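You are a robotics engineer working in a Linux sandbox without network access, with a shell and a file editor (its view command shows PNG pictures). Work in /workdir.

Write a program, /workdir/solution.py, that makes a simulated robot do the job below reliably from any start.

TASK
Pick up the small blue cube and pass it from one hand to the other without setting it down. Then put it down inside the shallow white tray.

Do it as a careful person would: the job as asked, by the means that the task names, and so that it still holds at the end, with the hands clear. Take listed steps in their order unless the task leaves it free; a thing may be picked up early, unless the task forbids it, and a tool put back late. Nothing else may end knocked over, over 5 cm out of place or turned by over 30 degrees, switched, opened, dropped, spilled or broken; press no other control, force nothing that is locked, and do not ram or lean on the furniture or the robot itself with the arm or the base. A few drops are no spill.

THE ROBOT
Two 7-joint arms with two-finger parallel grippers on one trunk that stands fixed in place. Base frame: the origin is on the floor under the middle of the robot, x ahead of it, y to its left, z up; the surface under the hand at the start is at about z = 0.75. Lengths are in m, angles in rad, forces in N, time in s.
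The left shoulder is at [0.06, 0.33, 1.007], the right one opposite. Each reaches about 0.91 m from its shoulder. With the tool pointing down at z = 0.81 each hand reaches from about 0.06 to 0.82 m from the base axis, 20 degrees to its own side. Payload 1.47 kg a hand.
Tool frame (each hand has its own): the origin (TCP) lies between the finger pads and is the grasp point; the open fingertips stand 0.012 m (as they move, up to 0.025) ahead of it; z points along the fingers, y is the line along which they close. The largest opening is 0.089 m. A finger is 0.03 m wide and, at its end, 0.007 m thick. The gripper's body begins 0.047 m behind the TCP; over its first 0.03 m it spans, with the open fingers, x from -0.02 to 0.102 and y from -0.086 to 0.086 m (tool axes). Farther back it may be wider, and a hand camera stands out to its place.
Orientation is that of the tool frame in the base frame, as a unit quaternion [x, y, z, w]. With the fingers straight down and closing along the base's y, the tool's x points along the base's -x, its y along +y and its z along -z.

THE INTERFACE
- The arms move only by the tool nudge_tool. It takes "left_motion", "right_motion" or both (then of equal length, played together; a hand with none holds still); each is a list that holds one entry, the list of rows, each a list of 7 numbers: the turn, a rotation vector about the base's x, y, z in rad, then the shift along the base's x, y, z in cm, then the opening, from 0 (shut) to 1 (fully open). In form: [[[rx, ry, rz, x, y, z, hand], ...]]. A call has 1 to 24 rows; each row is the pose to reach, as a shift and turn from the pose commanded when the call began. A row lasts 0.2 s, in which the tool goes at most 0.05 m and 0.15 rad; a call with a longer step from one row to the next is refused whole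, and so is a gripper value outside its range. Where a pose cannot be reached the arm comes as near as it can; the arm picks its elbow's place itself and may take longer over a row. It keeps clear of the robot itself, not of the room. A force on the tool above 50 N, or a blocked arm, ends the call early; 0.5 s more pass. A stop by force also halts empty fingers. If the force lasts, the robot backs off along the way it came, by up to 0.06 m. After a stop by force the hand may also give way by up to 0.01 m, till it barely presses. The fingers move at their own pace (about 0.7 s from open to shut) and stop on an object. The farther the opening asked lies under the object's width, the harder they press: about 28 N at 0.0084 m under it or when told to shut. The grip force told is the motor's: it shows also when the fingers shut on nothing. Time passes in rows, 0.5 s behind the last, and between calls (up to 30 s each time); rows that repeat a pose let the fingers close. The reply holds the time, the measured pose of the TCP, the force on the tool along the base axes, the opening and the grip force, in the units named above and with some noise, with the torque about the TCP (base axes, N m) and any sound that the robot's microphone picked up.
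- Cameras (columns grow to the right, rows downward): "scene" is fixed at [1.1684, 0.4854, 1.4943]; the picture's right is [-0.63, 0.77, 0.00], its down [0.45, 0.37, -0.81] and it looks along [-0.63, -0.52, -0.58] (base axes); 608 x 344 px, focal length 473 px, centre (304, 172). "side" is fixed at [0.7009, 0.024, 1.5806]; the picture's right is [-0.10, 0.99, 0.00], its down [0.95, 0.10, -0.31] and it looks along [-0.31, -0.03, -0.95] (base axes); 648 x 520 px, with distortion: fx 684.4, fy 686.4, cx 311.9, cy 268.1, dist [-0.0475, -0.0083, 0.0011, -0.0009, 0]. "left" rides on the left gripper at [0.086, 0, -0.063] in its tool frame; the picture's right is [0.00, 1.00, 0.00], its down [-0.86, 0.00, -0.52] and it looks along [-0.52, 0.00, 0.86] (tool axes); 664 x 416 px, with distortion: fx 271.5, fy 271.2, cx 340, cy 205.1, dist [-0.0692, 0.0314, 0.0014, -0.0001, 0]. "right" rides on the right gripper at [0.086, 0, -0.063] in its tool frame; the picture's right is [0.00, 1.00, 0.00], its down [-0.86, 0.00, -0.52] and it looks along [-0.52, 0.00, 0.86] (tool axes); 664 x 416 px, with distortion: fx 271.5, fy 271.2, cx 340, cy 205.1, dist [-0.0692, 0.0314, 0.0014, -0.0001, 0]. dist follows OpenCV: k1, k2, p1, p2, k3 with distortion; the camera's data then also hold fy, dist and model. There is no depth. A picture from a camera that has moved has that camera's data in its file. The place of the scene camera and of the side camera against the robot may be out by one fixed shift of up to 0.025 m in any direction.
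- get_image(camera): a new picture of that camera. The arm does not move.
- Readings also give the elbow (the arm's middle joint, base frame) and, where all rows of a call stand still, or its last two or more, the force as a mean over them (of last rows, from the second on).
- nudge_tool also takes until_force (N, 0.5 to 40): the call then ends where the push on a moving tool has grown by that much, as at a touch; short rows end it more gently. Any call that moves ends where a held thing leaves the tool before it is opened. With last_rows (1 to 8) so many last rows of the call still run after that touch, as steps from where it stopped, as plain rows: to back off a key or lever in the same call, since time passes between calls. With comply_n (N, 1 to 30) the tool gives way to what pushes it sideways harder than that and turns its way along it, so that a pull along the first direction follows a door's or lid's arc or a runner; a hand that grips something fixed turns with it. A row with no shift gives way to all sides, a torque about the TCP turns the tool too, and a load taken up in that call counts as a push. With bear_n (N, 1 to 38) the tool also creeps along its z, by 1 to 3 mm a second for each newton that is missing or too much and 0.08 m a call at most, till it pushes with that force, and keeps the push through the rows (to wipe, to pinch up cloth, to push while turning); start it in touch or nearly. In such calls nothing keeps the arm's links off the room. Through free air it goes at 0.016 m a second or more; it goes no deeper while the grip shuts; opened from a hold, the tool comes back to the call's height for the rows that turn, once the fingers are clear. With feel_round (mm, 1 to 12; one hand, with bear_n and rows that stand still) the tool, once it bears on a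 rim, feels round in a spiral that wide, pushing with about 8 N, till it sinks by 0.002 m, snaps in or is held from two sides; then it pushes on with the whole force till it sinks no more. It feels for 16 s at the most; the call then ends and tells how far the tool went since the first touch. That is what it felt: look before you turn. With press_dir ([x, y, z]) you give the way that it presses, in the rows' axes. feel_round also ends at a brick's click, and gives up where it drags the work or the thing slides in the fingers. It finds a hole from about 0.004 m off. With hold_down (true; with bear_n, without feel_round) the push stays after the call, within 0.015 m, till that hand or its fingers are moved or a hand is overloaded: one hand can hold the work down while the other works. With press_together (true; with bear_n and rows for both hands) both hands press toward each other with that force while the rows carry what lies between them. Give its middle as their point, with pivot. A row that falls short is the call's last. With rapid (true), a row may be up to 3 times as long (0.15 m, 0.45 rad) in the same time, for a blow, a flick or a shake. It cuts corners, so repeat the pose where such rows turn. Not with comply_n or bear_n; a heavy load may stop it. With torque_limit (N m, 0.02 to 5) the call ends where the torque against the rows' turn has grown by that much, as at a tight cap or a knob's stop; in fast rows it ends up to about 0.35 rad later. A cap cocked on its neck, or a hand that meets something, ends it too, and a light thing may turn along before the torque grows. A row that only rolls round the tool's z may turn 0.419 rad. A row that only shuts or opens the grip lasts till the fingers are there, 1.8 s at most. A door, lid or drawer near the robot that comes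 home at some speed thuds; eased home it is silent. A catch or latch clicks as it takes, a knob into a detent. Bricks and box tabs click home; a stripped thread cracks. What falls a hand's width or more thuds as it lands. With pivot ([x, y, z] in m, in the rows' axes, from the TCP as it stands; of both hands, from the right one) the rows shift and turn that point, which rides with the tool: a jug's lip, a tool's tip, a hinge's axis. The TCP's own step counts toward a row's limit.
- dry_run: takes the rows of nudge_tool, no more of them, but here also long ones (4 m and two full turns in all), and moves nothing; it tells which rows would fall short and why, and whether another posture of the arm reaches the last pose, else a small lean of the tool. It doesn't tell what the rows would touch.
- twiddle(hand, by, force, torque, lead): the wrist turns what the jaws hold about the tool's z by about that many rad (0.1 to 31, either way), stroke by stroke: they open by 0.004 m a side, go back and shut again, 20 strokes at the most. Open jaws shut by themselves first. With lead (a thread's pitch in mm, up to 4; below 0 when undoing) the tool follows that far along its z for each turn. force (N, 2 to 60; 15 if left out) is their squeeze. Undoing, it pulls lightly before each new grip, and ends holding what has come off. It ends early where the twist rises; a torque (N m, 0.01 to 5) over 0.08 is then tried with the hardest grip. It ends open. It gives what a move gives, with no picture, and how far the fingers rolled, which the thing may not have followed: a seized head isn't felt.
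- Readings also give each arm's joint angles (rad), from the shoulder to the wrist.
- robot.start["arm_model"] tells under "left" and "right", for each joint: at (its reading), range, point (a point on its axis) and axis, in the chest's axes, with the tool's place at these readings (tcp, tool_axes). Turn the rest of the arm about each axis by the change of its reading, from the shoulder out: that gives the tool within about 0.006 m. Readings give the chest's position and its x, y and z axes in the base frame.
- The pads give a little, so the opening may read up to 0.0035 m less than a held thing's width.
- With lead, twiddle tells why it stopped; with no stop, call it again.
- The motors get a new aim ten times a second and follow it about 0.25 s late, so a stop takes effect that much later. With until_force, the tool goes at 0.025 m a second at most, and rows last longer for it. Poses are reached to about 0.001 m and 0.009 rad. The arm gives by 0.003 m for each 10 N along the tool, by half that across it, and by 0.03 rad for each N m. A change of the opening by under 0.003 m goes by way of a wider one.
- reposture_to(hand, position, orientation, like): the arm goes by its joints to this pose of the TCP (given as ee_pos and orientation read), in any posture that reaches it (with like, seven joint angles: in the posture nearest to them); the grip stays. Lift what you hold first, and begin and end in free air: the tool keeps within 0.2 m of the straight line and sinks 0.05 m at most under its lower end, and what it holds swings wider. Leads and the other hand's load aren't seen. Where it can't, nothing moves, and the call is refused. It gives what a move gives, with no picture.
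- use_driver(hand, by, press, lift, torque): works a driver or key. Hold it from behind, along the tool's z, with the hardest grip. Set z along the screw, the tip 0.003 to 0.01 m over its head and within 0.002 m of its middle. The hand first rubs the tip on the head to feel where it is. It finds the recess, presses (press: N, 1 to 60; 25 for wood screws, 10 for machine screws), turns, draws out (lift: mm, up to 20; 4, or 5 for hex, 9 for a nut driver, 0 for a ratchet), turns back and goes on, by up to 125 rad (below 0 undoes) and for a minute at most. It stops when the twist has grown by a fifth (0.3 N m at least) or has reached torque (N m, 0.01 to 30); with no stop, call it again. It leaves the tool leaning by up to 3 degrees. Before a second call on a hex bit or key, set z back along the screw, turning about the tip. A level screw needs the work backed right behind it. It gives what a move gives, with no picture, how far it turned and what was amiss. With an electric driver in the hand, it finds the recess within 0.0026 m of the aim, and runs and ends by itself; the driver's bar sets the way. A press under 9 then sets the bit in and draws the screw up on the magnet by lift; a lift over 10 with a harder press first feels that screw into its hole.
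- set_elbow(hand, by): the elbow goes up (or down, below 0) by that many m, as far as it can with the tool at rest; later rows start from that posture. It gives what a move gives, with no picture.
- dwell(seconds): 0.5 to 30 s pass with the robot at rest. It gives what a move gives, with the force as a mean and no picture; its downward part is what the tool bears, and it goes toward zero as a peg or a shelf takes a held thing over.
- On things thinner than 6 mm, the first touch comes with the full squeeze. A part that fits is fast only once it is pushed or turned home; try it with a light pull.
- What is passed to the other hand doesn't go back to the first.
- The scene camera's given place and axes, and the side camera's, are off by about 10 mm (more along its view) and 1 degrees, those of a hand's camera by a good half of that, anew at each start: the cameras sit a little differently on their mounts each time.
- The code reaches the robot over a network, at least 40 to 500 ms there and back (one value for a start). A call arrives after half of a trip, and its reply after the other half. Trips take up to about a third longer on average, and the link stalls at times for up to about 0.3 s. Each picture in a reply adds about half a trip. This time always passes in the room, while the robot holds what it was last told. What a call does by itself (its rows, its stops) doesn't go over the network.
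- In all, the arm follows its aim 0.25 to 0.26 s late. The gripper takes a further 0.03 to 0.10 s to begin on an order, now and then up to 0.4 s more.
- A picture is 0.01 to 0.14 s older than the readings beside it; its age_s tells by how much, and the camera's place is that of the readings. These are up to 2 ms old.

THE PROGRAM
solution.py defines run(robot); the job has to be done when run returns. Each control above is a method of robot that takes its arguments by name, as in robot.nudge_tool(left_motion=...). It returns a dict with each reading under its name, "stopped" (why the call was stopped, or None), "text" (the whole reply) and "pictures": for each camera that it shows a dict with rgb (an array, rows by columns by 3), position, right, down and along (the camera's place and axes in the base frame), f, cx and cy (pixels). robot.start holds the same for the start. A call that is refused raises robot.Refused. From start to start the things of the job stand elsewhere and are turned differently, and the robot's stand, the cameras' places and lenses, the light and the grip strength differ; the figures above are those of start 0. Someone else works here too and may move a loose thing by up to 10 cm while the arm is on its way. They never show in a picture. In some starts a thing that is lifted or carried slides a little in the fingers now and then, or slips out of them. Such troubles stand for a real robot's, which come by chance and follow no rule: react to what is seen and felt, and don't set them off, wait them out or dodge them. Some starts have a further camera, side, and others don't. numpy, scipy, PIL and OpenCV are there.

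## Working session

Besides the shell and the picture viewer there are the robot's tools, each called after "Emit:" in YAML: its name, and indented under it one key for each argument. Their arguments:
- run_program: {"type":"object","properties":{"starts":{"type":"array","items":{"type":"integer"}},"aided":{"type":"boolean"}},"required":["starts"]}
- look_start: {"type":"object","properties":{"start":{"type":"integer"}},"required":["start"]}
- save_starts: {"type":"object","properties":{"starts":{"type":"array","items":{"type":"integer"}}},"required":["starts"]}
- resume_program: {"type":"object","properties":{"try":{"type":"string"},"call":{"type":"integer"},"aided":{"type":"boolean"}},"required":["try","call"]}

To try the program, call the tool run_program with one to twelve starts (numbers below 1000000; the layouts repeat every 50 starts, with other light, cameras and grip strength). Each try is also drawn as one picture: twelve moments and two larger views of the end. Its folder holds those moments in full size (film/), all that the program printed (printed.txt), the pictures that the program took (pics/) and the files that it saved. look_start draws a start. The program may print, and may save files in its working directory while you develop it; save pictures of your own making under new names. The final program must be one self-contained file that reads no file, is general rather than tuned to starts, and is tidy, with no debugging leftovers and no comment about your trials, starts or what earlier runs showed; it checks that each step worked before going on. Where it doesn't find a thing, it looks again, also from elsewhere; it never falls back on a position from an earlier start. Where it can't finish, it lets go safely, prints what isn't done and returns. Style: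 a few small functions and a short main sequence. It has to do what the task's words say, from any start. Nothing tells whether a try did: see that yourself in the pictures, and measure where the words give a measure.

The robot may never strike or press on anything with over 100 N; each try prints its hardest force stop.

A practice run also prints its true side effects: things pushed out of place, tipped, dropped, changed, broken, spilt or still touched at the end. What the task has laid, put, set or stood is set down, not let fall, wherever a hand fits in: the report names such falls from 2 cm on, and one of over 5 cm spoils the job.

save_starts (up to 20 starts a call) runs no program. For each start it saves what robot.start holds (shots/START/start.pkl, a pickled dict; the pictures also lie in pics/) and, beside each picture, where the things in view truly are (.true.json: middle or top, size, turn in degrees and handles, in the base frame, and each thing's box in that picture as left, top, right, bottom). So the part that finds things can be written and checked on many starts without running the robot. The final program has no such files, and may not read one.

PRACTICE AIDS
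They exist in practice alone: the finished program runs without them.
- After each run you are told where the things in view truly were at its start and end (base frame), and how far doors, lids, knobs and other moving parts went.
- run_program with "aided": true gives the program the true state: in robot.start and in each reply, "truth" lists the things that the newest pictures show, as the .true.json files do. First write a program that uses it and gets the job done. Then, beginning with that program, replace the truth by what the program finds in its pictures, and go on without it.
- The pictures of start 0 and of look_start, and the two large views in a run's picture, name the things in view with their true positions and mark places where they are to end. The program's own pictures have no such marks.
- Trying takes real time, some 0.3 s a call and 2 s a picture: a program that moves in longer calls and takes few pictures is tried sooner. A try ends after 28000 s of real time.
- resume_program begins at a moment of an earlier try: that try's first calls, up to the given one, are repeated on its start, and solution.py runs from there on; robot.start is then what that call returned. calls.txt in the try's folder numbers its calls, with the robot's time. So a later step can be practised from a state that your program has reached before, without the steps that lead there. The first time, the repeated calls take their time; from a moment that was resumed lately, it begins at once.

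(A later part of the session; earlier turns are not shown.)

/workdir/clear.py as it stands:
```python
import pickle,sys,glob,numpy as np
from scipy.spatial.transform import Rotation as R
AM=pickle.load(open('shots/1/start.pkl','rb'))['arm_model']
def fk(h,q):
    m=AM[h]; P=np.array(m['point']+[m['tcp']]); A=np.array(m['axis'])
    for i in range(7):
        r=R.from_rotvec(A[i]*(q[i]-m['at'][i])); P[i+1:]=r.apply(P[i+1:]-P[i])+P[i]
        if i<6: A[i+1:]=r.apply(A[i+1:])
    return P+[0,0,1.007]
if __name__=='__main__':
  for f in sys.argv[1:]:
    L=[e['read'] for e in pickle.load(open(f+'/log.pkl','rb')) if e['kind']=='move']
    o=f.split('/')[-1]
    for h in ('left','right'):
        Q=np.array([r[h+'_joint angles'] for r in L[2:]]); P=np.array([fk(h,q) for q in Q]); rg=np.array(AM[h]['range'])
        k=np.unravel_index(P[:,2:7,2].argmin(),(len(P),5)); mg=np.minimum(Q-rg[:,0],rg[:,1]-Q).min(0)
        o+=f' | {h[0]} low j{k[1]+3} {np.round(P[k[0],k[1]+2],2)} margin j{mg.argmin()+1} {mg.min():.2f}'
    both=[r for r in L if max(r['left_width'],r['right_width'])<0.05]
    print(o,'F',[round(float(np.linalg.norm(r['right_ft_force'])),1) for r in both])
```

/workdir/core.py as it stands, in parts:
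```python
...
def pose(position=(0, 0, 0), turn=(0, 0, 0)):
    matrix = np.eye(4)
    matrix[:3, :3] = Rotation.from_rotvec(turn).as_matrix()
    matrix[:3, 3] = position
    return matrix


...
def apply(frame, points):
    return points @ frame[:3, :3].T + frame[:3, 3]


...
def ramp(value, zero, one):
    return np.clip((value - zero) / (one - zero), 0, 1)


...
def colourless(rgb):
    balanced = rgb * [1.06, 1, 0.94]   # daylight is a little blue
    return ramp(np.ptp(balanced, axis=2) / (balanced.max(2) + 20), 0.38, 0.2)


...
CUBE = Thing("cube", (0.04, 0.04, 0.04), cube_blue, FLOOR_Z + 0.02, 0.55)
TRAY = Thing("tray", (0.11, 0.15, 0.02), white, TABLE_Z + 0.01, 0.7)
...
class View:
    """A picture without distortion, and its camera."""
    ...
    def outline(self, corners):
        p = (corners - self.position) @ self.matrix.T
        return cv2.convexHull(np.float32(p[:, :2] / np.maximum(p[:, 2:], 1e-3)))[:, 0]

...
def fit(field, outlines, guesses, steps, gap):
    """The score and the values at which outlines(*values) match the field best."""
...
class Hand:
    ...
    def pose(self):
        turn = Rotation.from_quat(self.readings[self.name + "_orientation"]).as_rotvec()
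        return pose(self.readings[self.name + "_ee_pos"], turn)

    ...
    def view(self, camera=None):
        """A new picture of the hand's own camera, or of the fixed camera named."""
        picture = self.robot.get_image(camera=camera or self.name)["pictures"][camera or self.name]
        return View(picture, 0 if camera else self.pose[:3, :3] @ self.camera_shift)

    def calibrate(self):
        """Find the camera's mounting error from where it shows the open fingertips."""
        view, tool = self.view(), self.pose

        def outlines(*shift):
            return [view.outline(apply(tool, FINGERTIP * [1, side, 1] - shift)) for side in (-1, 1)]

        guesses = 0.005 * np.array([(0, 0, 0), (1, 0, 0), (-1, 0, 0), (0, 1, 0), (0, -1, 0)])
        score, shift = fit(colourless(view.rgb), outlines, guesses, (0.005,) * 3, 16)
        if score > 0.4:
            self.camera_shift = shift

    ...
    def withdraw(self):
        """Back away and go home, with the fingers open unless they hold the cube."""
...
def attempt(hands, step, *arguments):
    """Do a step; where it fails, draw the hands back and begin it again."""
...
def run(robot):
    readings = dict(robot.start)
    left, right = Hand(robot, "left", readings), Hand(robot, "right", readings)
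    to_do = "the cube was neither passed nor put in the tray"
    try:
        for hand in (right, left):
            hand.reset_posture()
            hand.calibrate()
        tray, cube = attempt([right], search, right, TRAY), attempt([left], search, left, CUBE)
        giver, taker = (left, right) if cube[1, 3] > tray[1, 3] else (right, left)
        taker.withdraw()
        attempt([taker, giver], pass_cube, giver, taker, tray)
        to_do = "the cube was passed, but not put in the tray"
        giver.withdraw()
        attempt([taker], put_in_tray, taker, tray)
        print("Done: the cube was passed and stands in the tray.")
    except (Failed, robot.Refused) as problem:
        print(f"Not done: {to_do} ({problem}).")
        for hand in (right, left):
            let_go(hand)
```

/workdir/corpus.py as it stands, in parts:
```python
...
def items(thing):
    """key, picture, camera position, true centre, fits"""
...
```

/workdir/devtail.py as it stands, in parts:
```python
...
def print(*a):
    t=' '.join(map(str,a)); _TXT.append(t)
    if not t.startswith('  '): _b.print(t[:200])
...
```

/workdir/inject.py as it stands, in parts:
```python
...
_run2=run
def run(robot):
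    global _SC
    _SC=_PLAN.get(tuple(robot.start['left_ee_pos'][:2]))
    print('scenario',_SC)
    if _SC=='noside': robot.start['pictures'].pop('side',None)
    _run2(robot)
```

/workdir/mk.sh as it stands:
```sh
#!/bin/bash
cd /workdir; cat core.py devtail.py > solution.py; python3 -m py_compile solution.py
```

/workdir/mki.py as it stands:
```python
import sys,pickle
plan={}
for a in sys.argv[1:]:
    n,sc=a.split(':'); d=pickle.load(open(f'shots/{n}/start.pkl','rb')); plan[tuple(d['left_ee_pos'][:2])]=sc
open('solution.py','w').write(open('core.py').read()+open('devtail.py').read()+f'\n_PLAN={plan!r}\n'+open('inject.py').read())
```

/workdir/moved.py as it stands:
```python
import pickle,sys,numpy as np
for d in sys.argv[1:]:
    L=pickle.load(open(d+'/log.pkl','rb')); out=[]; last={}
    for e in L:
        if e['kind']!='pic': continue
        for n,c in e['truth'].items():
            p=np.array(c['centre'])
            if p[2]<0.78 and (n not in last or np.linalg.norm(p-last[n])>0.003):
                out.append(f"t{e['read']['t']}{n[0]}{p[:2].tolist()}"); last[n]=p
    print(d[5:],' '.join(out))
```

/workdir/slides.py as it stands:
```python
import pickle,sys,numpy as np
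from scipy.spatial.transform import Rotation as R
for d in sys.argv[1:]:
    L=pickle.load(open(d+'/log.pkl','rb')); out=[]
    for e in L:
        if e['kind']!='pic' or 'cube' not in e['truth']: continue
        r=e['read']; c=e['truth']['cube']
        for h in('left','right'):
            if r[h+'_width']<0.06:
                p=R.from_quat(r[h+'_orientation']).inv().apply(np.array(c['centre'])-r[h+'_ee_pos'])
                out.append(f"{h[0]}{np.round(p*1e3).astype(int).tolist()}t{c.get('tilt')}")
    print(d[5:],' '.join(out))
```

Emit:
run_program:
  starts: [31,34,18,20]
  aided: true

```text
start 31: the program ran to its end; ended at 79 s after 45 calls; force stops 0; side effects: none; picture: runs/010_start31/film.png
truly, at the start (base frame, m): small blue cube middle [0.773, 0.133, 0.773], turned 54.0 degrees; cube tray top [0.62, -0.14, 0.752], turned -94.0 degrees; cube tray middle [0.62, -0.14, 0.76], turned -90.0 degrees; white ribbon connector middle [0.646, 0.383, 0.753], turned -85.0 degrees; mini screwdriver middle [0.711, 0.181, 0.756], turned -106.0 degrees; near silicone mat middle [0.718, 0.163, 0.752], turned -88.0 degrees; white jumper ribbon middle [0.648, 0.458, 0.771]; purple jumper ribbon middle [0.676, 0.472, 0.774]; violet ribbon plug middle [0.66, 0.506, 0.768], turned -89.0 degrees; navy ribbon plug middle [0.653, 0.511, 0.768], turned -89.0 degrees; purple ribbon connector middle [0.716, 0.443, 0.753], turned -8.0 degrees
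truly, at the end (base frame, m): small blue cube middle [0.619, -0.139, 0.774], turned -180.0 degrees; cube tray top [0.62, -0.14, 0.752], turned -94.0 degrees; cube tray middle [0.62, -0.14, 0.76], turned -90.0 degrees; white ribbon connector middle [0.646, 0.383, 0.753], turned -85.0 degrees; white jumper ribbon middle [0.648, 0.458, 0.771]; four-way jumper plug middle [0.795, -0.02, 0.751], turned -121.0 degrees; jumper pin middle [0.823, -0.039, 0.751], turned -86.0 degrees; jumper pin middle [0.816, -0.024, 0.751], turned -101.0 degrees; green craft mat middle [0.722, 0.464, 0.751], turned -89.0 degrees; mini screwdriver middle [0.711, 0.181, 0.756], turned -106.0 degrees; near silicone mat middle [0.718, 0.163, 0.752], turned -88.0 degrees; white jumper wire middle [0.871, 0.029, 0.753]; spare ribbon cable middle [0.865, 0.038, 0.753]; black jumper wire middle [0.873, 0.03, 0.753]; small cube middle [0.83, -0.375, 0.77], turned -82.0 degrees; small cube middle [0.845, -0.445, 0.77], turned -104.0 degrees
scenario rotp
Done: the cube was passed and stands in the tray.
cpu 4.5

start 34: the program ran to its end; ended at 64 s after 40 calls; force stops 0; side effects: none; picture: runs/010_start34/film.png
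truly, at the start (base frame, m): small blue cube middle [0.704, 0.27, 0.772], turned 17.0 degrees; cube tray top [0.62, -0.14, 0.752], turned -94.0 degrees; cube tray middle [0.62, -0.14, 0.76], turned -90.0 degrees; laptop space key middle [0.637, 0.792, 0.768], slid to -0.0 (shut 0.0, open 0.001); laptop altgr key middle [0.666, 0.734, 0.768], slid to -0.0 (shut 0.0, open 0.001); laptop left key middle [0.674, 0.717, 0.768], slid to -0.0 (shut 0.0, open 0.001)
truly, at the end (base frame, m): small blue cube middle [0.619, -0.138, 0.774], turned -90.0 degrees; cube tray top [0.62, -0.14, 0.752], turned -94.0 degrees; cube tray middle [0.62, -0.14, 0.76], turned -90.0 degrees; white ribbon connector middle [0.646, 0.383, 0.753], turned -85.0 degrees; white jumper ribbon middle [0.648, 0.458, 0.771]; four-way jumper plug middle [0.795, -0.02, 0.751], turned -121.0 degrees; purple jumper ribbon middle [0.676, 0.472, 0.774]; purple ribbon connector middle [0.716, 0.443, 0.753], turned -8.0 degrees; wired breadboard middle [0.691, 0.488, 0.756], turned -89.0 degrees; green craft mat middle [0.722, 0.464, 0.751], turned -89.0 degrees; rainbow jumper ribbon middle [0.746, 0.466, 0.778]; mini screwdriver middle [0.711, 0.181, 0.756], turned -106.0 degrees; navy jumper ribbon middle [0.73, 0.509, 0.792]; violet jumper ribbon middle [0.743, 0.494, 0.784]; near silicone mat middle [0.718, 0.163, 0.752], turned -88.0 degrees; controller board middle [0.696, 0.542, 0.76], turned 91.0 degrees
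truly, parts that move: laptop space key slides from 0 (shut) to 1 (open) mm: -0 at the start, -0 to -0 on the way, -0 at the end; laptop altgr key slides from 0 (shut) to 1 (open) mm: -0 at the start, -0 to -0 on the way, -0 at the end; laptop left key slides from 0 (shut) to 1 (open) mm: -0 at the start, -0 to -0 on the way, -0 at the end; parts scale tare button slides from 0 (shut) to 2 (open) mm: -0 at the start, -0 to -0 on the way, -0 at the end
scenario rotm
Done: the cube was passed and stands in the tray.
cpu 5.0

start 18: the program ran to its end; ended at 69 s after 44 calls; force stops 0; side effects: none; picture: runs/010_start18/film.png
truly, at the start (base frame, m): small blue cube middle [0.663, 0.114, 0.772], turned 17.0 degrees; cube tray top [0.57, -0.09, 0.752], turned -94.0 degrees; cube tray middle [0.57, -0.09, 0.76], turned -90.0 degrees; mini screwdriver middle [0.661, 0.231, 0.756], turned -106.0 degrees; near silicone mat middle [0.668, 0.213, 0.752], turned -88.0 degrees; white ribbon connector middle [0.596, 0.433, 0.753], turned -85.0 degrees; small cube middle [0.78, -0.325, 0.77], turned -82.0 degrees; white jumper ribbon middle [0.598, 0.508, 0.771]; purple jumper ribbon middle [0.626, 0.522, 0.774]; small cube middle [0.795, -0.395, 0.77], turned -104.0 degrees; four-way jumper plug middle [0.745, 0.03, 0.751], turned -121.0 degrees; purple ribbon connector middle [0.666, 0.493, 0.753], turned -8.0 degrees; rainbow jumper ribbon middle [0.696, 0.516, 0.778]; violet ribbon plug middle [0.61, 0.556, 0.768], turned -89.0 degrees; green craft mat middle [0.672, 0.514, 0.751], turned -89.0 degrees; navy ribbon plug middle [0.603, 0.561, 0.768], turned -89.0 degrees
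truly, at the end (base frame, m): small blue cube middle [0.571, -0.089, 0.774], turned 90.0 degrees; cube tray top [0.57, -0.09, 0.752], turned -94.0 degrees; cube tray middle [0.57, -0.09, 0.76], turned -90.0 degrees; four-way jumper plug middle [0.745, 0.03, 0.751], turned -121.0 degrees; jumper pin middle [0.773, 0.011, 0.751], turned -86.0 degrees; small cube middle [0.78, -0.325, 0.77], turned -82.0 degrees; parts scale middle [0.625, -0.565, 0.759], turned -90.0 degrees; small cube middle [0.795, -0.395, 0.77], turned -104.0 degrees; white jumper wire middle [0.821, 0.079, 0.753]; spare ribbon cable middle [0.815, 0.088, 0.753]; black jumper wire middle [0.823, 0.08, 0.753]; parts scale tare button middle [0.539, -0.62, 0.769], slid to -0.0 (shut 0.0, open 0.002); mini screwdriver middle [0.661, 0.231, 0.756], turned -106.0 degrees; near silicone mat middle [0.668, 0.213, 0.752], turned -88.0 degrees; small cube middle [0.86, -0.34, 0.77], turned -59.0 degrees; jumper socket middle [0.906, 0.077, 0.754], turned -34.0 degrees
truly, parts that move: parts scale tare button slides from 0 (shut) to 2 (open) mm: -0 at the start, -0 to -0 on the way, -0 at the end
scenario mirror
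Done: the cube was passed and stands in the tray.
cpu 5.6

start 20: the program ran to its end; ended at 60 s after 46 calls; force stops 0; side effects: none; picture: runs/010_start20/film.png
truly, at the start (base frame, m): small blue cube middle [0.83, 0.16, 0.773], turned -177.0 degrees; cube tray top [0.67, -0.14, 0.752], turned -94.0 degrees; white ribbon connector middle [0.696, 0.383, 0.753], turned -85.0 degrees; white jumper ribbon middle [0.698, 0.458, 0.771]; mini screwdriver middle [0.761, 0.181, 0.756], turned -106.0 degrees; purple jumper ribbon middle [0.726, 0.472, 0.774]; near silicone mat middle [0.768, 0.163, 0.752], turned -88.0 degrees; violet ribbon plug middle [0.71, 0.506, 0.768], turned -89.0 degrees; purple ribbon connector middle [0.766, 0.443, 0.753], turned -8.0 degrees; navy ribbon plug middle [0.703, 0.511, 0.768], turned -89.0 degrees; white ribbon plug middle [0.721, 0.509, 0.768], turned -89.0 degrees; wired breadboard middle [0.741, 0.488, 0.756], turned -89.0 degrees; short capacitor middle [0.742, 0.502, 0.768], turned -89.0 degrees; purple ribbon plug middle [0.735, 0.511, 0.768], turned -89.0 degrees; rainbow jumper ribbon middle [0.796, 0.466, 0.778]; green craft mat middle [0.772, 0.464, 0.751], turned -89.0 degrees
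truly, at the end (base frame, m): small blue cube middle [0.664, -0.137, 0.774], turned 87.0 degrees; cube tray top [0.67, -0.14, 0.752], turned -94.0 degrees; cube tray middle [0.67, -0.14, 0.76], turned -90.0 degrees; white ribbon connector middle [0.696, 0.383, 0.753], turned -85.0 degrees; white jumper ribbon middle [0.698, 0.458, 0.771]; four-way jumper plug middle [0.845, -0.02, 0.751], turned -121.0 degrees; purple jumper ribbon middle [0.726, 0.472, 0.774]; purple ribbon connector middle [0.766, 0.443, 0.753], turned -8.0 degrees; wired breadboard middle [0.741, 0.488, 0.756], turned -89.0 degrees; short capacitor middle [0.742, 0.502, 0.768], turned -89.0 degrees; medium capacitor middle [0.752, 0.51, 0.769], turned -89.0 degrees; green craft mat middle [0.772, 0.464, 0.751], turned -89.0 degrees; mini screwdriver middle [0.761, 0.181, 0.756], turned -106.0 degrees; rainbow jumper ribbon middle [0.796, 0.466, 0.778]; navy jumper ribbon middle [0.78, 0.509, 0.792]; grey jumper wire middle [0.764, 0.528, 0.792]
truly, parts that move: fine current knob turns from 0 (shut) to 270 (open) degrees: 185 at the start, 185 to 185 on the way, 185 at the end
scenario lean
Done: the cube was passed and stands in the tray.
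cpu 5.8
```

```bash
cd /workdir && python3 clear.py runs/010_*; python3 slides.py runs/010_*; grep -h "track cube.*tilt [89]" runs/010_start3[14]/trace.txt | cut -c1-110; grep -h "stopped in" runs/010_*/trace.txt | cut -c1-90; grep -h calib runs/00[5-9]_*/trace.txt runs/010_*/trace.txt | grep -c "\[0. 0. 0.\]"; cat > evalcal.py <<'EOF'
import pickle,glob,numpy as np,core as C
from scipy.spatial.transform import Rotation as R
out=[]
for d in sorted(glob.glob('runs/00[5-8]*')):
    for e in pickle.load(open(d+'/log.pkl','rb')):
        if 'calib' not in e: continue
        h=e['cam']; r=e['read']; tool=C.pose(r[h+'_ee_pos'],R.from_quat(r[h+'_orientation']).as_rotvec()); view=C.View(e['pic'])
        o=lambda *s:[view.outline(C.apply(tool,C.FINGERTIP*[1,side,1]-s)) for side in(-1,1)]
        sc,s=C.fit(C.colourless(view.rgb),o,0.005*np.array([(0,0,0),(1,0,0),(-1,0,0),(0,1,0),(0,-1,0)]),(0.005,)*3,16)
        out.append((sc,np.abs(s-e['calib']).max()*1e3))
out=np.array(out); print(len(out),np.percentile(out[:,0],[0,10,50]).round(2),np.percentile(out[:,1],[50,90,100]).round(1))
EOF
python3 evalcal.py
```

```text
010_start18 | l low j7 [0.44 0.19 0.92] margin j7 0.31 | r low j7 [0.58 0.09 0.91] margin j4 0.64 F [0.4]
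010_start20 | l low j7 [0.71 0.15 0.88] margin j4 0.48 | r low j7 [ 0.45 -0.13  0.92] margin j7 0.22 F [2.0]
010_start31 | l low j7 [0.71 0.18 0.91] margin j4 0.50 | r low j7 [ 0.5  -0.15  0.92] margin j7 0.22 F [3.6]
010_start34 | l low j7 [0.48 0.18 0.91] margin j4 0.83 | r low j7 [ 0.43 -0.12  0.91] margin j7 0.21 F [3.0]
010_start18 r[1, 0, 18]t90 r[1, 0, 18]t90 l[0, 0, 12]t179 l[0, 0, 12]t179 l[-1, 0, 11]t180
010_start20 l[-2, -1, 22]t90 l[-2, -1, 22]t90 r[-1, 0, 7]t160 r[-1, 0, 7]t160 r[-1, 1, 7]t160
010_start31 l[-1, -1, 14]t90 l[-1, -1, 14]t90 r[0, 0, 9]t180 r[0, 0, 9]t180 r[-1, 0, 10]t180
010_start34 l[1, 0, 13]t90 l[1, 0, 13]t90 r[0, 0, 8]t180 r[0, 0, 8]t180 r[-1, 0, 9]t180
   track cube [0.5035 0.011  0.9185] h91 ERR [-0.5  0.   0.5] -11 tilt 90 right score 0.70
   track cube [0.5035 0.0107 0.9185] h88 ERR [-0.5 -0.3  0.5] -10 tilt 90 right score 0.75
   track cube [0.495  0.0187 0.914 ] h66 ERR [-0.  -0.3 -0. ] 1 tilt 90 right score 0.73
   track cube [0.4948 0.0186 0.914 ] h65 ERR [-0.2 -0.4 -0. ] -0 tilt 90 right score 0.75
   t64.2 nudge l [0.5711, -0.0895, 0.7854] w0.04 F[0.2, 0.8, 0.6] q[1.1, 1.0, -0.6, 1.3, 0
   t56.4 nudge r [0.6684, -0.1368, 0.7864] w0.0401 F[0.6, -0.7, 0.9] q[1.0, 0.8, -0.7, 1.8
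   t72.5 nudge r [0.6197, -0.1393, 0.7836] w0.04 F[0.1, -0.3, 0.3] q[1.0, 0.9, -0.9, 1.7, 
   t59.0 nudge r [0.6199, -0.1384, 0.7829] w0.0399 F[0.0, -0.4, 0.5] q[0.6, 0.7, -0.3, 1.7
0
58 [0.42 0.54 0.65] [0.3 0.8 1.7]
```

```bash
cd /workdir && cat > evalcal.py <<'EOF'
import pickle,glob,numpy as np,core as C,cv2
from scipy.spatial.transform import Rotation as R
V=dict(new=C.colourless,old=lambda r:C.ramp(np.ptp(r,axis=2)/(r.max(2)+20),.42,.15),
 dark=lambda r:C.ramp(r[...,0]/np.median(r[...,0]),.7,.4))
out={k:[] for k in V}; worst=[]
for d in sorted(glob.glob('runs/00[5-8]*')):
    for e in pickle.load(open(d+'/log.pkl','rb')):
        if 'calib' not in e: continue
        h=e['cam']; r=e['read']; tool=C.pose(r[h+'_ee_pos'],R.from_quat(r[h+'_orientation']).as_rotvec()); view=C.View(e['pic'])
        o=lambda *s:[view.outline(C.apply(tool,C.FINGERTIP*[1,side,1]-s)) for side in(-1,1)]
        for k,f in V.items():
            sc,s=C.fit(f(view.rgb),o,0.005*np.array([(0,0,0),(1,0,0),(-1,0,0),(0,1,0),(0,-1,0)]),(0.005,)*3,16)
            out[k].append((sc,*(s-e['calib'])*1e3))
            if k=='new':
                im=np.hstack([view.rgb]+[np.dstack([g(view.rgb)*255]*3) for g in(V['new'],V['dark'])]).astype(np.uint8).copy()
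                for q in o(*s): cv2.polylines(im,[q.astype(np.int32)],True,(255,0,0),1)
                worst.append((sc,im[230:]))
for k,a in out.items():
    a=np.array(a); print(k,np.percentile(a[:,0],[0,10,50]).round(2),a[:,1:].mean(0).round(1),a[:,1:].std(0).round(1),abs(a[:,1:]).max(0).round(1))
worst.sort(key=lambda a:a[0]); ims=[cv2.resize(w[1],(1200,110)) for w in worst[:3]]
cv2.imwrite('view/cal.png',np.vstack(ims)[:,:,::-1])
EOF
python3 evalcal.py
```

```text
new [0.42 0.54 0.65] [ 0.1 -0.   0.2] [0.2 0.1 0.5] [1.  0.4 1.7]
old [0.42 0.51 0.63] [0. 0. 0.] [0. 0. 0.] [0. 0. 0.]
dark [0.46 0.62 0.71] [-0.4 -0.1 -0.4] [0.3 0.1 0.6] [1.  0.4 2.8]
```

View /workdir/view/cal.png

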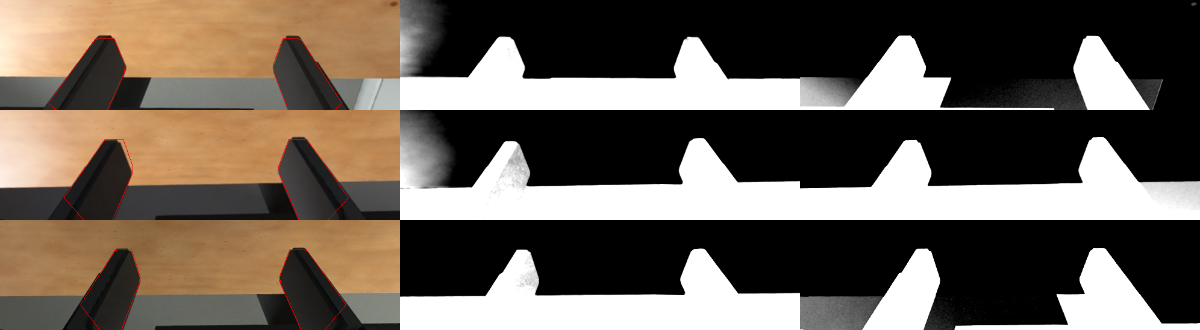

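```bash
cd /workdir && sed -i 's/if score > 0.4:/if score > 0.3:/' core.py && ./mk.sh && cp core.py core_v11.py
```

```text
(no output)
```

Emit:
run_program:
  starts: [100,153,210,264,320,375,427,482]
  aided: true

```text
start 100: the program ran to its end; ended at 72 s after 45 calls; force stops 0; side effects: none; picture: runs/011_start100/film.png
truly, at the start (base frame, m): small blue cube middle [0.657, 0.039, 0.772], turned -117.0 degrees; cube tray top [0.57, -0.14, 0.752], turned -94.0 degrees; mini screwdriver middle [0.661, 0.181, 0.756], turned -106.0 degrees; near silicone mat middle [0.668, 0.163, 0.752], turned -88.0 degrees; white ribbon connector middle [0.596, 0.383, 0.753], turned -85.0 degrees; cube tray middle [0.57, -0.14, 0.76], turned -90.0 degrees; white jumper ribbon middle [0.598, 0.458, 0.771]; purple jumper ribbon middle [0.626, 0.472, 0.774]; purple ribbon connector middle [0.666, 0.443, 0.753], turned -8.0 degrees; four-way jumper plug middle [0.745, -0.02, 0.751], turned -121.0 degrees; rainbow jumper ribbon middle [0.696, 0.466, 0.778]; spare ribbon cable middle [0.815, 0.038, 0.753]; jumper pin middle [0.766, -0.024, 0.751], turned -101.0 degrees; green craft mat middle [0.672, 0.464, 0.751], turned -89.0 degrees; white jumper wire middle [0.821, 0.029, 0.753]; black jumper wire middle [0.823, 0.03, 0.753]
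truly, at the end (base frame, m): small blue cube middle [0.569, -0.138, 0.774], turned 1.0 degrees; cube tray top [0.57, -0.14, 0.752], turned -94.0 degrees; cube tray middle [0.57, -0.14, 0.76], turned -90.0 degrees; four-way jumper plug middle [0.745, -0.02, 0.751], turned -121.0 degrees; jumper pin middle [0.773, -0.039, 0.751], turned -86.0 degrees; jumper pin middle [0.766, -0.024, 0.751], turned -101.0 degrees; green craft mat middle [0.672, 0.464, 0.751], turned -89.0 degrees; mini screwdriver middle [0.661, 0.181, 0.756], turned -106.0 degrees; near silicone mat middle [0.668, 0.163, 0.752], turned -88.0 degrees; white jumper wire middle [0.821, 0.029, 0.753]; spare ribbon cable middle [0.815, 0.038, 0.753]; black jumper wire middle [0.823, 0.03, 0.753]; small cube middle [0.78, -0.375, 0.77], turned -82.0 degrees; jumper socket middle [0.906, 0.027, 0.754], turned -34.0 degrees; small cube middle [0.795, -0.445, 0.77], turned -104.0 degrees; small cube middle [0.86, -0.39, 0.77], turned -59.0 degrees
truly, parts that move: parts scale tare button slides from 0 (shut) to 2 (open) mm: -0 at the start, -0 to -0 on the way, -0 at the end; coarse current knob turns from 0 (shut) to 270 (open) degrees: 27 at the start, 27 to 27 on the way, 27 at the end
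Done: the cube was passed and stands in the tray.
cpu 4.8

start 153: the program ran to its end; ended at 79 s after 45 calls; force stops 0; side effects: none; picture: runs/011_start153/film.png
truly, at the start (base frame, m): small blue cube middle [0.725, 0.249, 0.773], turned 179.0 degrees; cube tray top [0.57, -0.09, 0.752], turned -94.0 degrees; cube tray middle [0.57, -0.09, 0.76], turned -90.0 degrees; mini screwdriver middle [0.661, 0.231, 0.756], turned -106.0 degrees; near silicone mat middle [0.668, 0.213, 0.752], turned -88.0 degrees; four-way jumper plug middle [0.745, 0.03, 0.751], turned -121.0 degrees; jumper pin middle [0.773, 0.011, 0.751], turned -86.0 degrees; white ribbon connector middle [0.596, 0.433, 0.753], turned -85.0 degrees
truly, at the end (base frame, m): small blue cube middle [0.568, -0.089, 0.774], turned 90.0 degrees; cube tray top [0.57, -0.09, 0.752], turned -94.0 degrees; cube tray middle [0.57, -0.09, 0.76], turned -90.0 degrees; white ribbon connector middle [0.596, 0.433, 0.753], turned -85.0 degrees; mini screwdriver middle [0.661, 0.231, 0.756], turned -106.0 degrees; white jumper ribbon middle [0.598, 0.508, 0.771]; four-way jumper plug middle [0.745, 0.03, 0.751], turned -121.0 degrees; near silicone mat middle [0.668, 0.213, 0.752], turned -88.0 degrees; purple jumper ribbon middle [0.626, 0.522, 0.774]; purple ribbon connector middle [0.666, 0.493, 0.753], turned -8.0 degrees; rainbow jumper ribbon middle [0.696, 0.516, 0.778]; green craft mat middle [0.672, 0.514, 0.751], turned -89.0 degrees; wired breadboard middle [0.641, 0.538, 0.756], turned -89.0 degrees; short capacitor middle [0.642, 0.552, 0.768], turned -89.0 degrees; navy jumper ribbon middle [0.68, 0.559, 0.792]; violet jumper ribbon middle [0.694, 0.544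, 0.784]
truly, parts that move: parts scale tare button slides from 0 (shut) to 2 (open) mm: -0 at the start, -0 to -0 on the way, -0 at the end; fine current knob turns from 0 (shut) to 270 (open) degrees: 185 at the start, 185 to 185 on the way, 185 at the end; coarse current knob turns from 0 (shut) to 270 (open) degrees: 27 at the start, 27 to 27 on the way, 27 at the end
Done: the cube was passed and stands in the tray.
cpu 6.3

start 210: the program ran to its end; ended at 67 s after 50 calls; force stops 0; side effects: none; picture: runs/011_start210/film.png
truly, at the start (base frame, m): small blue cube middle [0.823, 0.256, 0.773], turned 88.0 degrees; cube tray top [0.67, -0.14, 0.752], turned -94.0 degrees; white ribbon connector middle [0.696, 0.384, 0.753], turned -85.0 degrees; white jumper ribbon middle [0.698, 0.459, 0.771]; purple jumper ribbon middle [0.726, 0.472, 0.774]; navy ribbon plug middle [0.703, 0.511, 0.768], turned -89.0 degrees; violet ribbon plug middle [0.71, 0.506, 0.768], turned -89.0 degrees; cube tray middle [0.67, -0.14, 0.76], turned -90.0 degrees; white ribbon plug middle [0.721, 0.509, 0.768], turned -89.0 degrees; short capacitor middle [0.742, 0.503, 0.768], turned -89.0 degrees; wired breadboard middle [0.741, 0.488, 0.756], turned -89.0 degrees; purple ribbon connector middle [0.766, 0.443, 0.753], turned -8.0 degrees; medium capacitor middle [0.752, 0.511, 0.769], turned -89.0 degrees; grey jumper wire middle [0.764, 0.528, 0.792]; navy jumper ribbon middle [0.78, 0.509, 0.792]; rainbow jumper ribbon middle [0.796, 0.467, 0.778]
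truly, at the end (base frame, m): small blue cube middle [0.667, -0.138, 0.774], turned -180.0 degrees; cube tray top [0.67, -0.14, 0.752], turned -94.0 degrees; cube tray middle [0.67, -0.14, 0.76], turned -90.0 degrees; white ribbon connector middle [0.696, 0.384, 0.753], turned -85.0 degrees; four-way jumper plug middle [0.845, -0.02, 0.751], turned -121.0 degrees; white jumper ribbon middle [0.698, 0.459, 0.771]; purple jumper ribbon middle [0.726, 0.472, 0.774]; purple ribbon connector middle [0.766, 0.443, 0.753], turned -8.0 degrees; wired breadboard middle [0.741, 0.488, 0.756], turned -89.0 degrees; short capacitor middle [0.742, 0.503, 0.768], turned -89.0 degrees; mini screwdriver middle [0.761, 0.181, 0.756], turned -106.0 degrees; medium capacitor middle [0.752, 0.511, 0.769], turned -89.0 degrees; green craft mat middle [0.772, 0.464, 0.751], turned -89.0 degrees; rainbow jumper ribbon middle [0.796, 0.467, 0.778]; white jumper wire middle [0.921, 0.029, 0.753]; navy jumper ribbon middle [0.78, 0.509, 0.792]
truly, parts that move: coarse current knob turns from 0 (shut) to 270 (open) degrees: 27 at the start, 27 to 27 on the way, 27 at the end; fine current knob turns from 0 (shut) to 270 (open) degrees: 185 at the start, 185 to 185 on the way, 185 at the end; fine voltage knob turns from 0 (shut) to 270 (open) degrees: 94.5 at the start, 94.5 to 94.5 on the way, 94.5 at the end; parts scale tare button slides from 0 (shut) to 2 (open) mm: -0 at the start, -0 to -0 on the way, -0 at the end
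Done: the cube was passed and stands in the tray.
cpu 7.4

start 264: the program ran to its end; ended at 71 s after 48 calls; force stops 0; side effects: none; picture: runs/011_start264/film.png
truly, at the start (base frame, m): small blue cube middle [0.828, 0.098, 0.773], turned 20.0 degrees; cube tray top [0.67, -0.19, 0.752], turned -94.0 degrees; mini screwdriver middle [0.761, 0.131, 0.756], turned -106.0 degrees; white ribbon connector middle [0.696, 0.333, 0.753], turned -85.0 degrees; near silicone mat middle [0.768, 0.113, 0.752], turned -88.0 degrees; cube tray middle [0.67, -0.19, 0.76], turned -90.0 degrees; white jumper ribbon middle [0.698, 0.408, 0.771]
truly, at the end (base frame, m): small blue cube middle [0.664, -0.19, 0.774], turned -90.0 degrees; cube tray top [0.67, -0.19, 0.752], turned -94.0 degrees; cube tray middle [0.67, -0.19, 0.76], turned -90.0 degrees; white ribbon connector middle [0.696, 0.333, 0.753], turned -85.0 degrees; white jumper ribbon middle [0.698, 0.408, 0.771]; four-way jumper plug middle [0.845, -0.07, 0.751], turned -121.0 degrees; purple jumper ribbon middle [0.726, 0.422, 0.774]; navy ribbon plug middle [0.703, 0.461, 0.768], turned -89.0 degrees; purple ribbon plug middle [0.735, 0.461, 0.768], turned -89.0 degrees; short capacitor middle [0.742, 0.452, 0.768], turned -89.0 degrees; wired breadboard middle [0.741, 0.438, 0.756], turned -89.0 degrees; purple ribbon connector middle [0.766, 0.393, 0.753], turned -8.0 degrees; medium capacitor middle [0.752, 0.46, 0.769], turned -89.0 degrees; grey jumper wire middle [0.764, 0.478, 0.792]; navy jumper ribbon middle [0.78, 0.459, 0.792]; green craft mat middle [0.772, 0.414, 0.751], turned -89.0 degrees
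truly, parts that move: parts scale tare button slides from 0 (shut) to 2 (open) mm: -0 at the start, -0 to -0 on the way, -0 at the end; fine current knob turns from 0 (shut) to 270 (open) degrees: 185 at the start, 185 to 185 on the way, 185 at the end; coarse current knob turns from 0 (shut) to 270 (open) degrees: 27 at the start, 27 to 27 on the way, 27 at the end
Done: the cube was passed and stands in the tray.
cpu 7.0

start 320: the program ran to its end; ended at 78 s after 43 calls; force stops 0; side effects: none; picture: runs/011_start320/film.png
truly, at the start (base frame, m): small blue cube middle [0.83, 0.16, 0.773], turned -177.0 degrees; cube tray top [0.67, -0.14, 0.752], turned -94.0 degrees; cube tray middle [0.67, -0.14, 0.76], turned -90.0 degrees
truly, at the end (base frame, m): small blue cube middle [0.669, -0.138, 0.774], turned 90.0 degrees; cube tray top [0.67, -0.14, 0.752], turned -94.0 degrees; cube tray middle [0.67, -0.14, 0.76], turned -90.0 degrees; white ribbon connector middle [0.696, 0.383, 0.753], turned -85.0 degrees; four-way jumper plug middle [0.845, -0.02, 0.751], turned -121.0 degrees; white jumper ribbon middle [0.698, 0.458, 0.771]; jumper pin middle [0.873, -0.039, 0.751], turned -86.0 degrees; jumper pin middle [0.866, -0.024, 0.751], turned -101.0 degrees; purple jumper ribbon middle [0.726, 0.472, 0.774]; wired breadboard middle [0.741, 0.488, 0.756], turned -89.0 degrees; mini screwdriver middle [0.761, 0.181, 0.756], turned -106.0 degrees; green craft mat middle [0.772, 0.464, 0.751], turned -89.0 degrees; white jumper wire middle [0.921, 0.029, 0.753]; spare ribbon cable middle [0.915, 0.038, 0.753]; black jumper wire middle [0.923, 0.03, 0.753]; near silicone mat middle [0.768, 0.163, 0.752], turned -88.0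 degrees
truly, parts that move: parts scale tare button slides from 0 (shut) to 2 (open) mm: -0 at the start, -0 to -0 on the way, -0 at the end
Done: the cube was passed and stands in the tray.
cpu 6.5

start 375: the program ran to its end; ended at 63 s after 42 calls; force stops 0; side effects: none; picture: runs/011_start375/film.png
truly, at the start (base frame, m): small blue cube middle [0.778, 0.128, 0.773], turned -144.0 degrees; cube tray top [0.62, -0.19, 0.752], turned -94.0 degrees; cube tray middle [0.62, -0.19, 0.76], turned -90.0 degrees; white ribbon connector middle [0.646, 0.333, 0.753], turned -85.0 degrees; white jumper ribbon middle [0.648, 0.408, 0.771]; mini screwdriver middle [0.711, 0.131, 0.756], turned -106.0 degrees; near silicone mat middle [0.718, 0.113, 0.752], turned -88.0 degrees; purple jumper ribbon middle [0.676, 0.422, 0.774]
truly, at the end (base frame, m): small blue cube middle [0.617, -0.189, 0.774], turned 0.0 degrees; cube tray top [0.62, -0.19, 0.752], turned -94.0 degrees; cube tray middle [0.62, -0.19, 0.76], turned -90.0 degrees; white ribbon connector middle [0.646, 0.333, 0.753], turned -85.0 degrees; white jumper ribbon middle [0.648, 0.408, 0.771]; purple jumper ribbon middle [0.676, 0.422, 0.774]; four-way jumper plug middle [0.795, -0.07, 0.751], turned -121.0 degrees; wired breadboard middle [0.691, 0.438, 0.756], turned -89.0 degrees; purple ribbon connector middle [0.716, 0.393, 0.753], turned -8.0 degrees; jumper pin middle [0.823, -0.089, 0.751], turned -86.0 degrees; jumper pin middle [0.816, -0.074, 0.751], turned -101.0 degrees; navy jumper ribbon middle [0.73, 0.459, 0.792]; green craft mat middle [0.722, 0.414, 0.751], turned -89.0 degrees; rainbow jumper ribbon middle [0.746, 0.416, 0.778]; violet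 jumper ribbon middle [0.743, 0.444, 0.784]; controller board middle [0.696, 0.492, 0.76], turned 91.0 degrees
truly, parts that move: parts scale tare button slides from 0 (shut) to 2 (open) mm: -0 at the start, -0 to -0 on the way, -0 at the end; coarse current knob turns from 0 (shut) to 270 (open) degrees: 27 at the start, 27 to 27 on the way, 27 at the end; fine current knob turns from 0 (shut) to 270 (open) degrees: 185 at the start, 185 to 185 on the way, 185 at the end
Done: the cube was passed and stands in the tray.
cpu 5.4

start 427: the program ran to its end; ended at 69 s after 46 calls; force stops 0; side effects: none; picture: runs/011_start427/film.png
truly, at the start (base frame, m): small blue cube middle [0.801, 0.103, 0.772], turned 121.0 degrees; cube tray top [0.67, -0.09, 0.752], turned -94.0 degrees; cube tray middle [0.67, -0.09, 0.76], turned -90.0 degrees; mini screwdriver middle [0.761, 0.231, 0.756], turned -106.0 degrees; near silicone mat middle [0.768, 0.213, 0.752], turned -88.0 degrees; white ribbon connector middle [0.696, 0.433, 0.753], turned -85.0 degrees; white jumper ribbon middle [0.698, 0.508, 0.771]; purple jumper ribbon middle [0.726, 0.522, 0.774]
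truly, at the end (base frame, m): small blue cube middle [0.668, -0.088, 0.774], turned 90.0 degrees; cube tray top [0.67, -0.09, 0.752], turned -94.0 degrees; cube tray middle [0.67, -0.09, 0.76], turned -90.0 degrees; four-way jumper plug middle [0.845, 0.03, 0.751], turned -121.0 degrees; white ribbon connector middle [0.696, 0.433, 0.753], turned -85.0 degrees; jumper pin middle [0.873, 0.011, 0.751], turned -86.0 degrees; jumper pin middle [0.866, 0.026, 0.751], turned -101.0 degrees; white jumper ribbon middle [0.698, 0.508, 0.771]; mini screwdriver middle [0.761, 0.231, 0.756], turned -106.0 degrees; purple jumper ribbon middle [0.726, 0.522, 0.774]; near silicone mat middle [0.768, 0.213, 0.752], turned -88.0 degrees; white jumper wire middle [0.921, 0.079, 0.753]; spare ribbon cable middle [0.915, 0.088, 0.753]; purple ribbon connector middle [0.766, 0.493, 0.753], turned -8.0 degrees; black jumper wire middle [0.923, 0.08, 0.753]; small cube middle [0.88, -0.325, 0.77], turned -82.0 degrees
truly, parts that move: parts scale tare button slides from 0 (shut) to 2 (open) mm: -0 at the start, -0 to -0 on the way, -0 at the end
Done: the cube was passed and stands in the tray.
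cpu 7.8

start 482: the program ran to its end; ended at 61 s after 40 calls; force stops 0; side effects: none; picture: runs/011_start482/film.png
truly, at the start (base frame, m): small blue cube middle [0.583, 0.338, 0.773], turned -1.0 degrees; cube tray top [0.57, -0.09, 0.752], turned -94.0 degrees; white ribbon connector middle [0.596, 0.433, 0.753], turned -85.0 degrees; white jumper ribbon middle [0.598, 0.508, 0.771]; cube tray middle [0.57, -0.09, 0.76], turned -90.0 degrees; purple jumper ribbon middle [0.626, 0.522, 0.774]; mini screwdriver middle [0.661, 0.231, 0.756], turned -106.0 degrees; navy ribbon plug middle [0.603, 0.561, 0.768], turned -89.0 degrees; violet ribbon plug middle [0.61, 0.556, 0.768], turned -89.0 degrees; white ribbon plug middle [0.621, 0.559, 0.768], turned -89.0 degrees; near silicone mat middle [0.668, 0.213, 0.752], turned -88.0 degrees; purple ribbon connector middle [0.666, 0.493, 0.753], turned -8.0 degrees; short capacitor middle [0.642, 0.552, 0.768], turned -89.0 degrees; purple ribbon plug middle [0.635, 0.561, 0.768], turned -89.0 degrees; wired breadboard middle [0.641, 0.538, 0.756], turned -89.0 degrees; medium capacitor middle [0.652, 0.56, 0.769], turned -89.0 degrees
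truly, at the end (base frame, m): small blue cube middle [0.57, -0.091, 0.774], turned -91.0 degrees; cube tray top [0.57, -0.09, 0.752], turned -94.0 degrees; cube tray middle [0.57, -0.09, 0.76], turned -90.0 degrees; white ribbon connector middle [0.596, 0.433, 0.753], turned -85.0 degrees; mini screwdriver middle [0.661, 0.231, 0.756], turned -106.0 degrees; white jumper ribbon middle [0.598, 0.508, 0.771]; four-way jumper plug middle [0.745, 0.03, 0.751], turned -121.0 degrees; near silicone mat middle [0.668, 0.213, 0.752], turned -88.0 degrees; purple jumper ribbon middle [0.626, 0.522, 0.774]; jumper pin middle [0.773, 0.011, 0.751], turned -86.0 degrees; purple ribbon connector middle [0.666, 0.493, 0.753], turned -8.0 degrees; rainbow jumper ribbon middle [0.696, 0.516, 0.778]; navy ribbon plug middle [0.603, 0.561, 0.768], turned -89.0 degrees; green craft mat middle [0.672, 0.514, 0.751], turned -89.0 degrees; wired breadboard middle [0.641, 0.538, 0.756], turned -89.0 degrees; short capacitor middle [0.642, 0.552, 0.768], turned -89.0 degrees
truly, parts that move: parts scale tare button slides from 0 (shut) to 2 (open) mm: -0 at the start, -0 to -0 on the way, -0 at the end
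Done: the cube was passed and stands in the tray.
cpu 5.0
```

```bash
cd /workdir && python3 clear.py runs/011_*; python3 slides.py runs/011_* | sed 's/, /,/g'; python3 moved.py runs/011_* | cut -c1-140; python3 - <<'EOF'
import pickle,glob,numpy as np
for d in sorted(glob.glob('runs/011_*')):
    L=pickle.load(open(d+'/log.pkl','rb'))
    print(d[9:],[f"{e['cam'][:2]}:{max([f[3] for f in e.get('fits',[])],default=0):.2f}" for e in L if e['kind']=='pic' and 'calib' not in e].__repr__().replace("'",""))
EOF
```

```text
011_start100 | l low j7 [0.59 0.08 0.91] margin j4 0.67 | r low j7 [ 0.46 -0.13  0.92] margin j7 0.31 F [1.2]
011_start153 | l low j7 [0.64 0.25 0.91] margin j4 0.65 | r low j7 [ 0.46 -0.13  0.92] margin j7 0.31 F [3.3]
011_start210 | l low j7 [0.74 0.26 0.91] margin j4 0.66 | r low j7 [ 0.48 -0.15  0.92] margin j7 0.31 F [0.8]
011_start264 | l low j7 [0.75 0.07 0.91] margin j4 0.65 | r low j7 [ 0.44 -0.19  0.92] margin j7 0.31 F [2.8]
011_start320 | l low j7 [0.75 0.15 0.91] margin j4 0.64 | r low j7 [ 0.45 -0.19  0.92] margin j7 0.29 F [3.2]
011_start375 | l low j7 [0.73 0.19 0.91] margin j4 0.65 | r low j7 [ 0.45 -0.19  0.92] margin j7 0.30 F [1.8]
011_start427 | l low j7 [0.76 0.17 0.91] margin j4 0.65 | r low j7 [ 0.42 -0.27  0.92] margin j7 0.29 F [1.9]
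011_start482 | l low j7 [0.5  0.34 0.91] margin j4 0.54 | r low j7 [ 0.46 -0.13  0.92] margin j7 0.30 F [1.3]
011_start100 l[-3,0,10]t90 l[-3,0,10]t90 r[-1,0,8]t179 r[-1,0,8]t179 r[-1,0,9]t179
011_start153 l[1,0,14]t90 l[1,1,14]t90 r[-1,0,8]t180 r[-1,-1,8]t180 r[-1,0,8]t180
011_start210 l[-4,0,27]t90 l[-4,0,27]t90 r[-2,0,10]t176 r[-2,0,10]t176 r[-2,0,9]t176 r[-1,0,9]t176 r[-2,0,15]t175
011_start264 l[2,0,11]t91 l[2,0,11]t91 r[-1,1,13]t178 r[-1,1,13]t178 r[-1,0,12]t179
011_start320 l[1,0,19]t90 l[1,0,19]t90 r[-2,1,11]t177 r[-2,1,11]t177 r[-2,-1,11]t177
011_start375 l[1,0,14]t91 l[1,0,14]t91 r[-1,0,9]t179 r[0,0,9]t179 r[-1,0,9]t179
011_start427 l[0,0,13]t90 l[0,0,13]t90 r[-1,0,9]t179 r[-1,0,9]t179 r[-2,0,11]t179
011_start482 l[1,0,12]t90 l[1,0,13]t90 r[0,0,9]t180 r[-1,0,9]t180 r[-1,0,8]t179
011_start100 t3.7c[0.657, 0.039] t3.7t[0.57, -0.14] t70.4c[0.569, -0.138]
011_start153 t3.9c[0.725, 0.249] t3.9t[0.57, -0.09] t76.9c[0.568, -0.089]
011_start210 t3.8c[0.823, 0.256] t3.8t[0.67, -0.14] t66.4c[0.667, -0.138]
011_start264 t3.6c[0.828, 0.098] t3.6t[0.67, -0.19] t70.4c[0.664, -0.19]
011_start320 t3.7c[0.83, 0.16] t3.7t[0.67, -0.14] t76.1c[0.669, -0.138]
011_start375 t3.6c[0.778, 0.128] t3.6t[0.62, -0.19] t62.8c[0.617, -0.189]
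011_start427 t3.5c[0.801, 0.103] t3.5t[0.67, -0.09] t67.7c[0.668, -0.088]
011_start482 t3.7c[0.583, 0.338] t3.7t[0.57, -0.09] t59.9c[0.57, -0.091]
start100 [ri:0.99, le:0.00, si:0.96, le:0.00, si:0.96, le:0.98, le:0.99, le:0.98, ri:0.70, ri:0.66, ri:1.00, ri:1.00, ri:0.78, ri:1.00, ri:1.00]
start153 [ri:0.70, le:0.00, si:0.91, le:0.00, si:0.91, le:1.00, le:1.00, le:1.00, ri:0.71, ri:0.71, ri:0.99, ri:1.00, ri:0.79, ri:1.00, ri:1.00]
start210 [ri:0.65, si:1.00, le:0.00, si:0.90, le:0.00, si:0.90, le:0.95, le:1.00, le:0.96, ri:0.84, ri:0.81, ri:0.98, ri:0.99, ri:0.98, ri:1.00, ri:0.78, ri:1.00, ri:1.00]
start264 [ri:0.67, si:1.00, le:0.00, si:0.91, le:0.00, si:0.91, le:0.99, le:1.00, le:1.00, ri:0.71, ri:0.74, ri:0.98, ri:0.99, ri:0.77, ri:1.00, ri:1.00]
start320 [ri:0.61, si:1.00, le:0.00, si:0.97, le:0.00, si:0.97, le:1.00, le:1.00, ri:0.73, ri:0.75, ri:0.93, ri:1.00, ri:0.77, ri:1.00, ri:1.00]
start375 [ri:1.00, le:0.00, si:0.95, le:0.00, si:0.95, le:1.00, le:1.00, ri:0.72, ri:0.76, ri:0.97, ri:1.00, ri:0.78, ri:0.99, ri:1.00]
start427 [ri:0.42, si:1.00, le:0.00, si:0.99, le:0.00, si:0.99, le:0.97, le:0.97, le:0.98, ri:0.75, ri:0.72, ri:0.94, ri:1.00, ri:0.79, ri:1.00, ri:1.00]
start482 [ri:0.72, le:0.98, le:0.97, le:0.99, le:0.98, ri:0.74, ri:0.69, ri:0.96, ri:1.00, ri:0.80, ri:1.00, ri:1.00]
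```

```bash
cd /workdir && python3 - <<'EOF'
s=open('core.py').read()
def rep(a,b):
    global s
    assert s.count(a)==1,a
    s=s.replace(a,b)
rep('''        tray, cube = attempt([right], search, right, TRAY), attempt([left], search, left, CUBE)
''','''        tray = attempt([right], search, right, TRAY)
        right.withdraw()
        cube = attempt([left], search, left, CUBE)
''')
open('core.py','w').write(s)
s=open('inject.py').read()
rep("    _run2(robot)\n","    if _SC=='nofixed': robot.start['pictures'].pop('side',None); robot.start['pictures'].pop('scene',None)\n    _run2(robot)\n")
open('inject.py','w').write(s)
EOF
python3 mki.py 10:nofixed 27:nofixed; python3 -m py_compile solution.py
```

```text
(no output)
```

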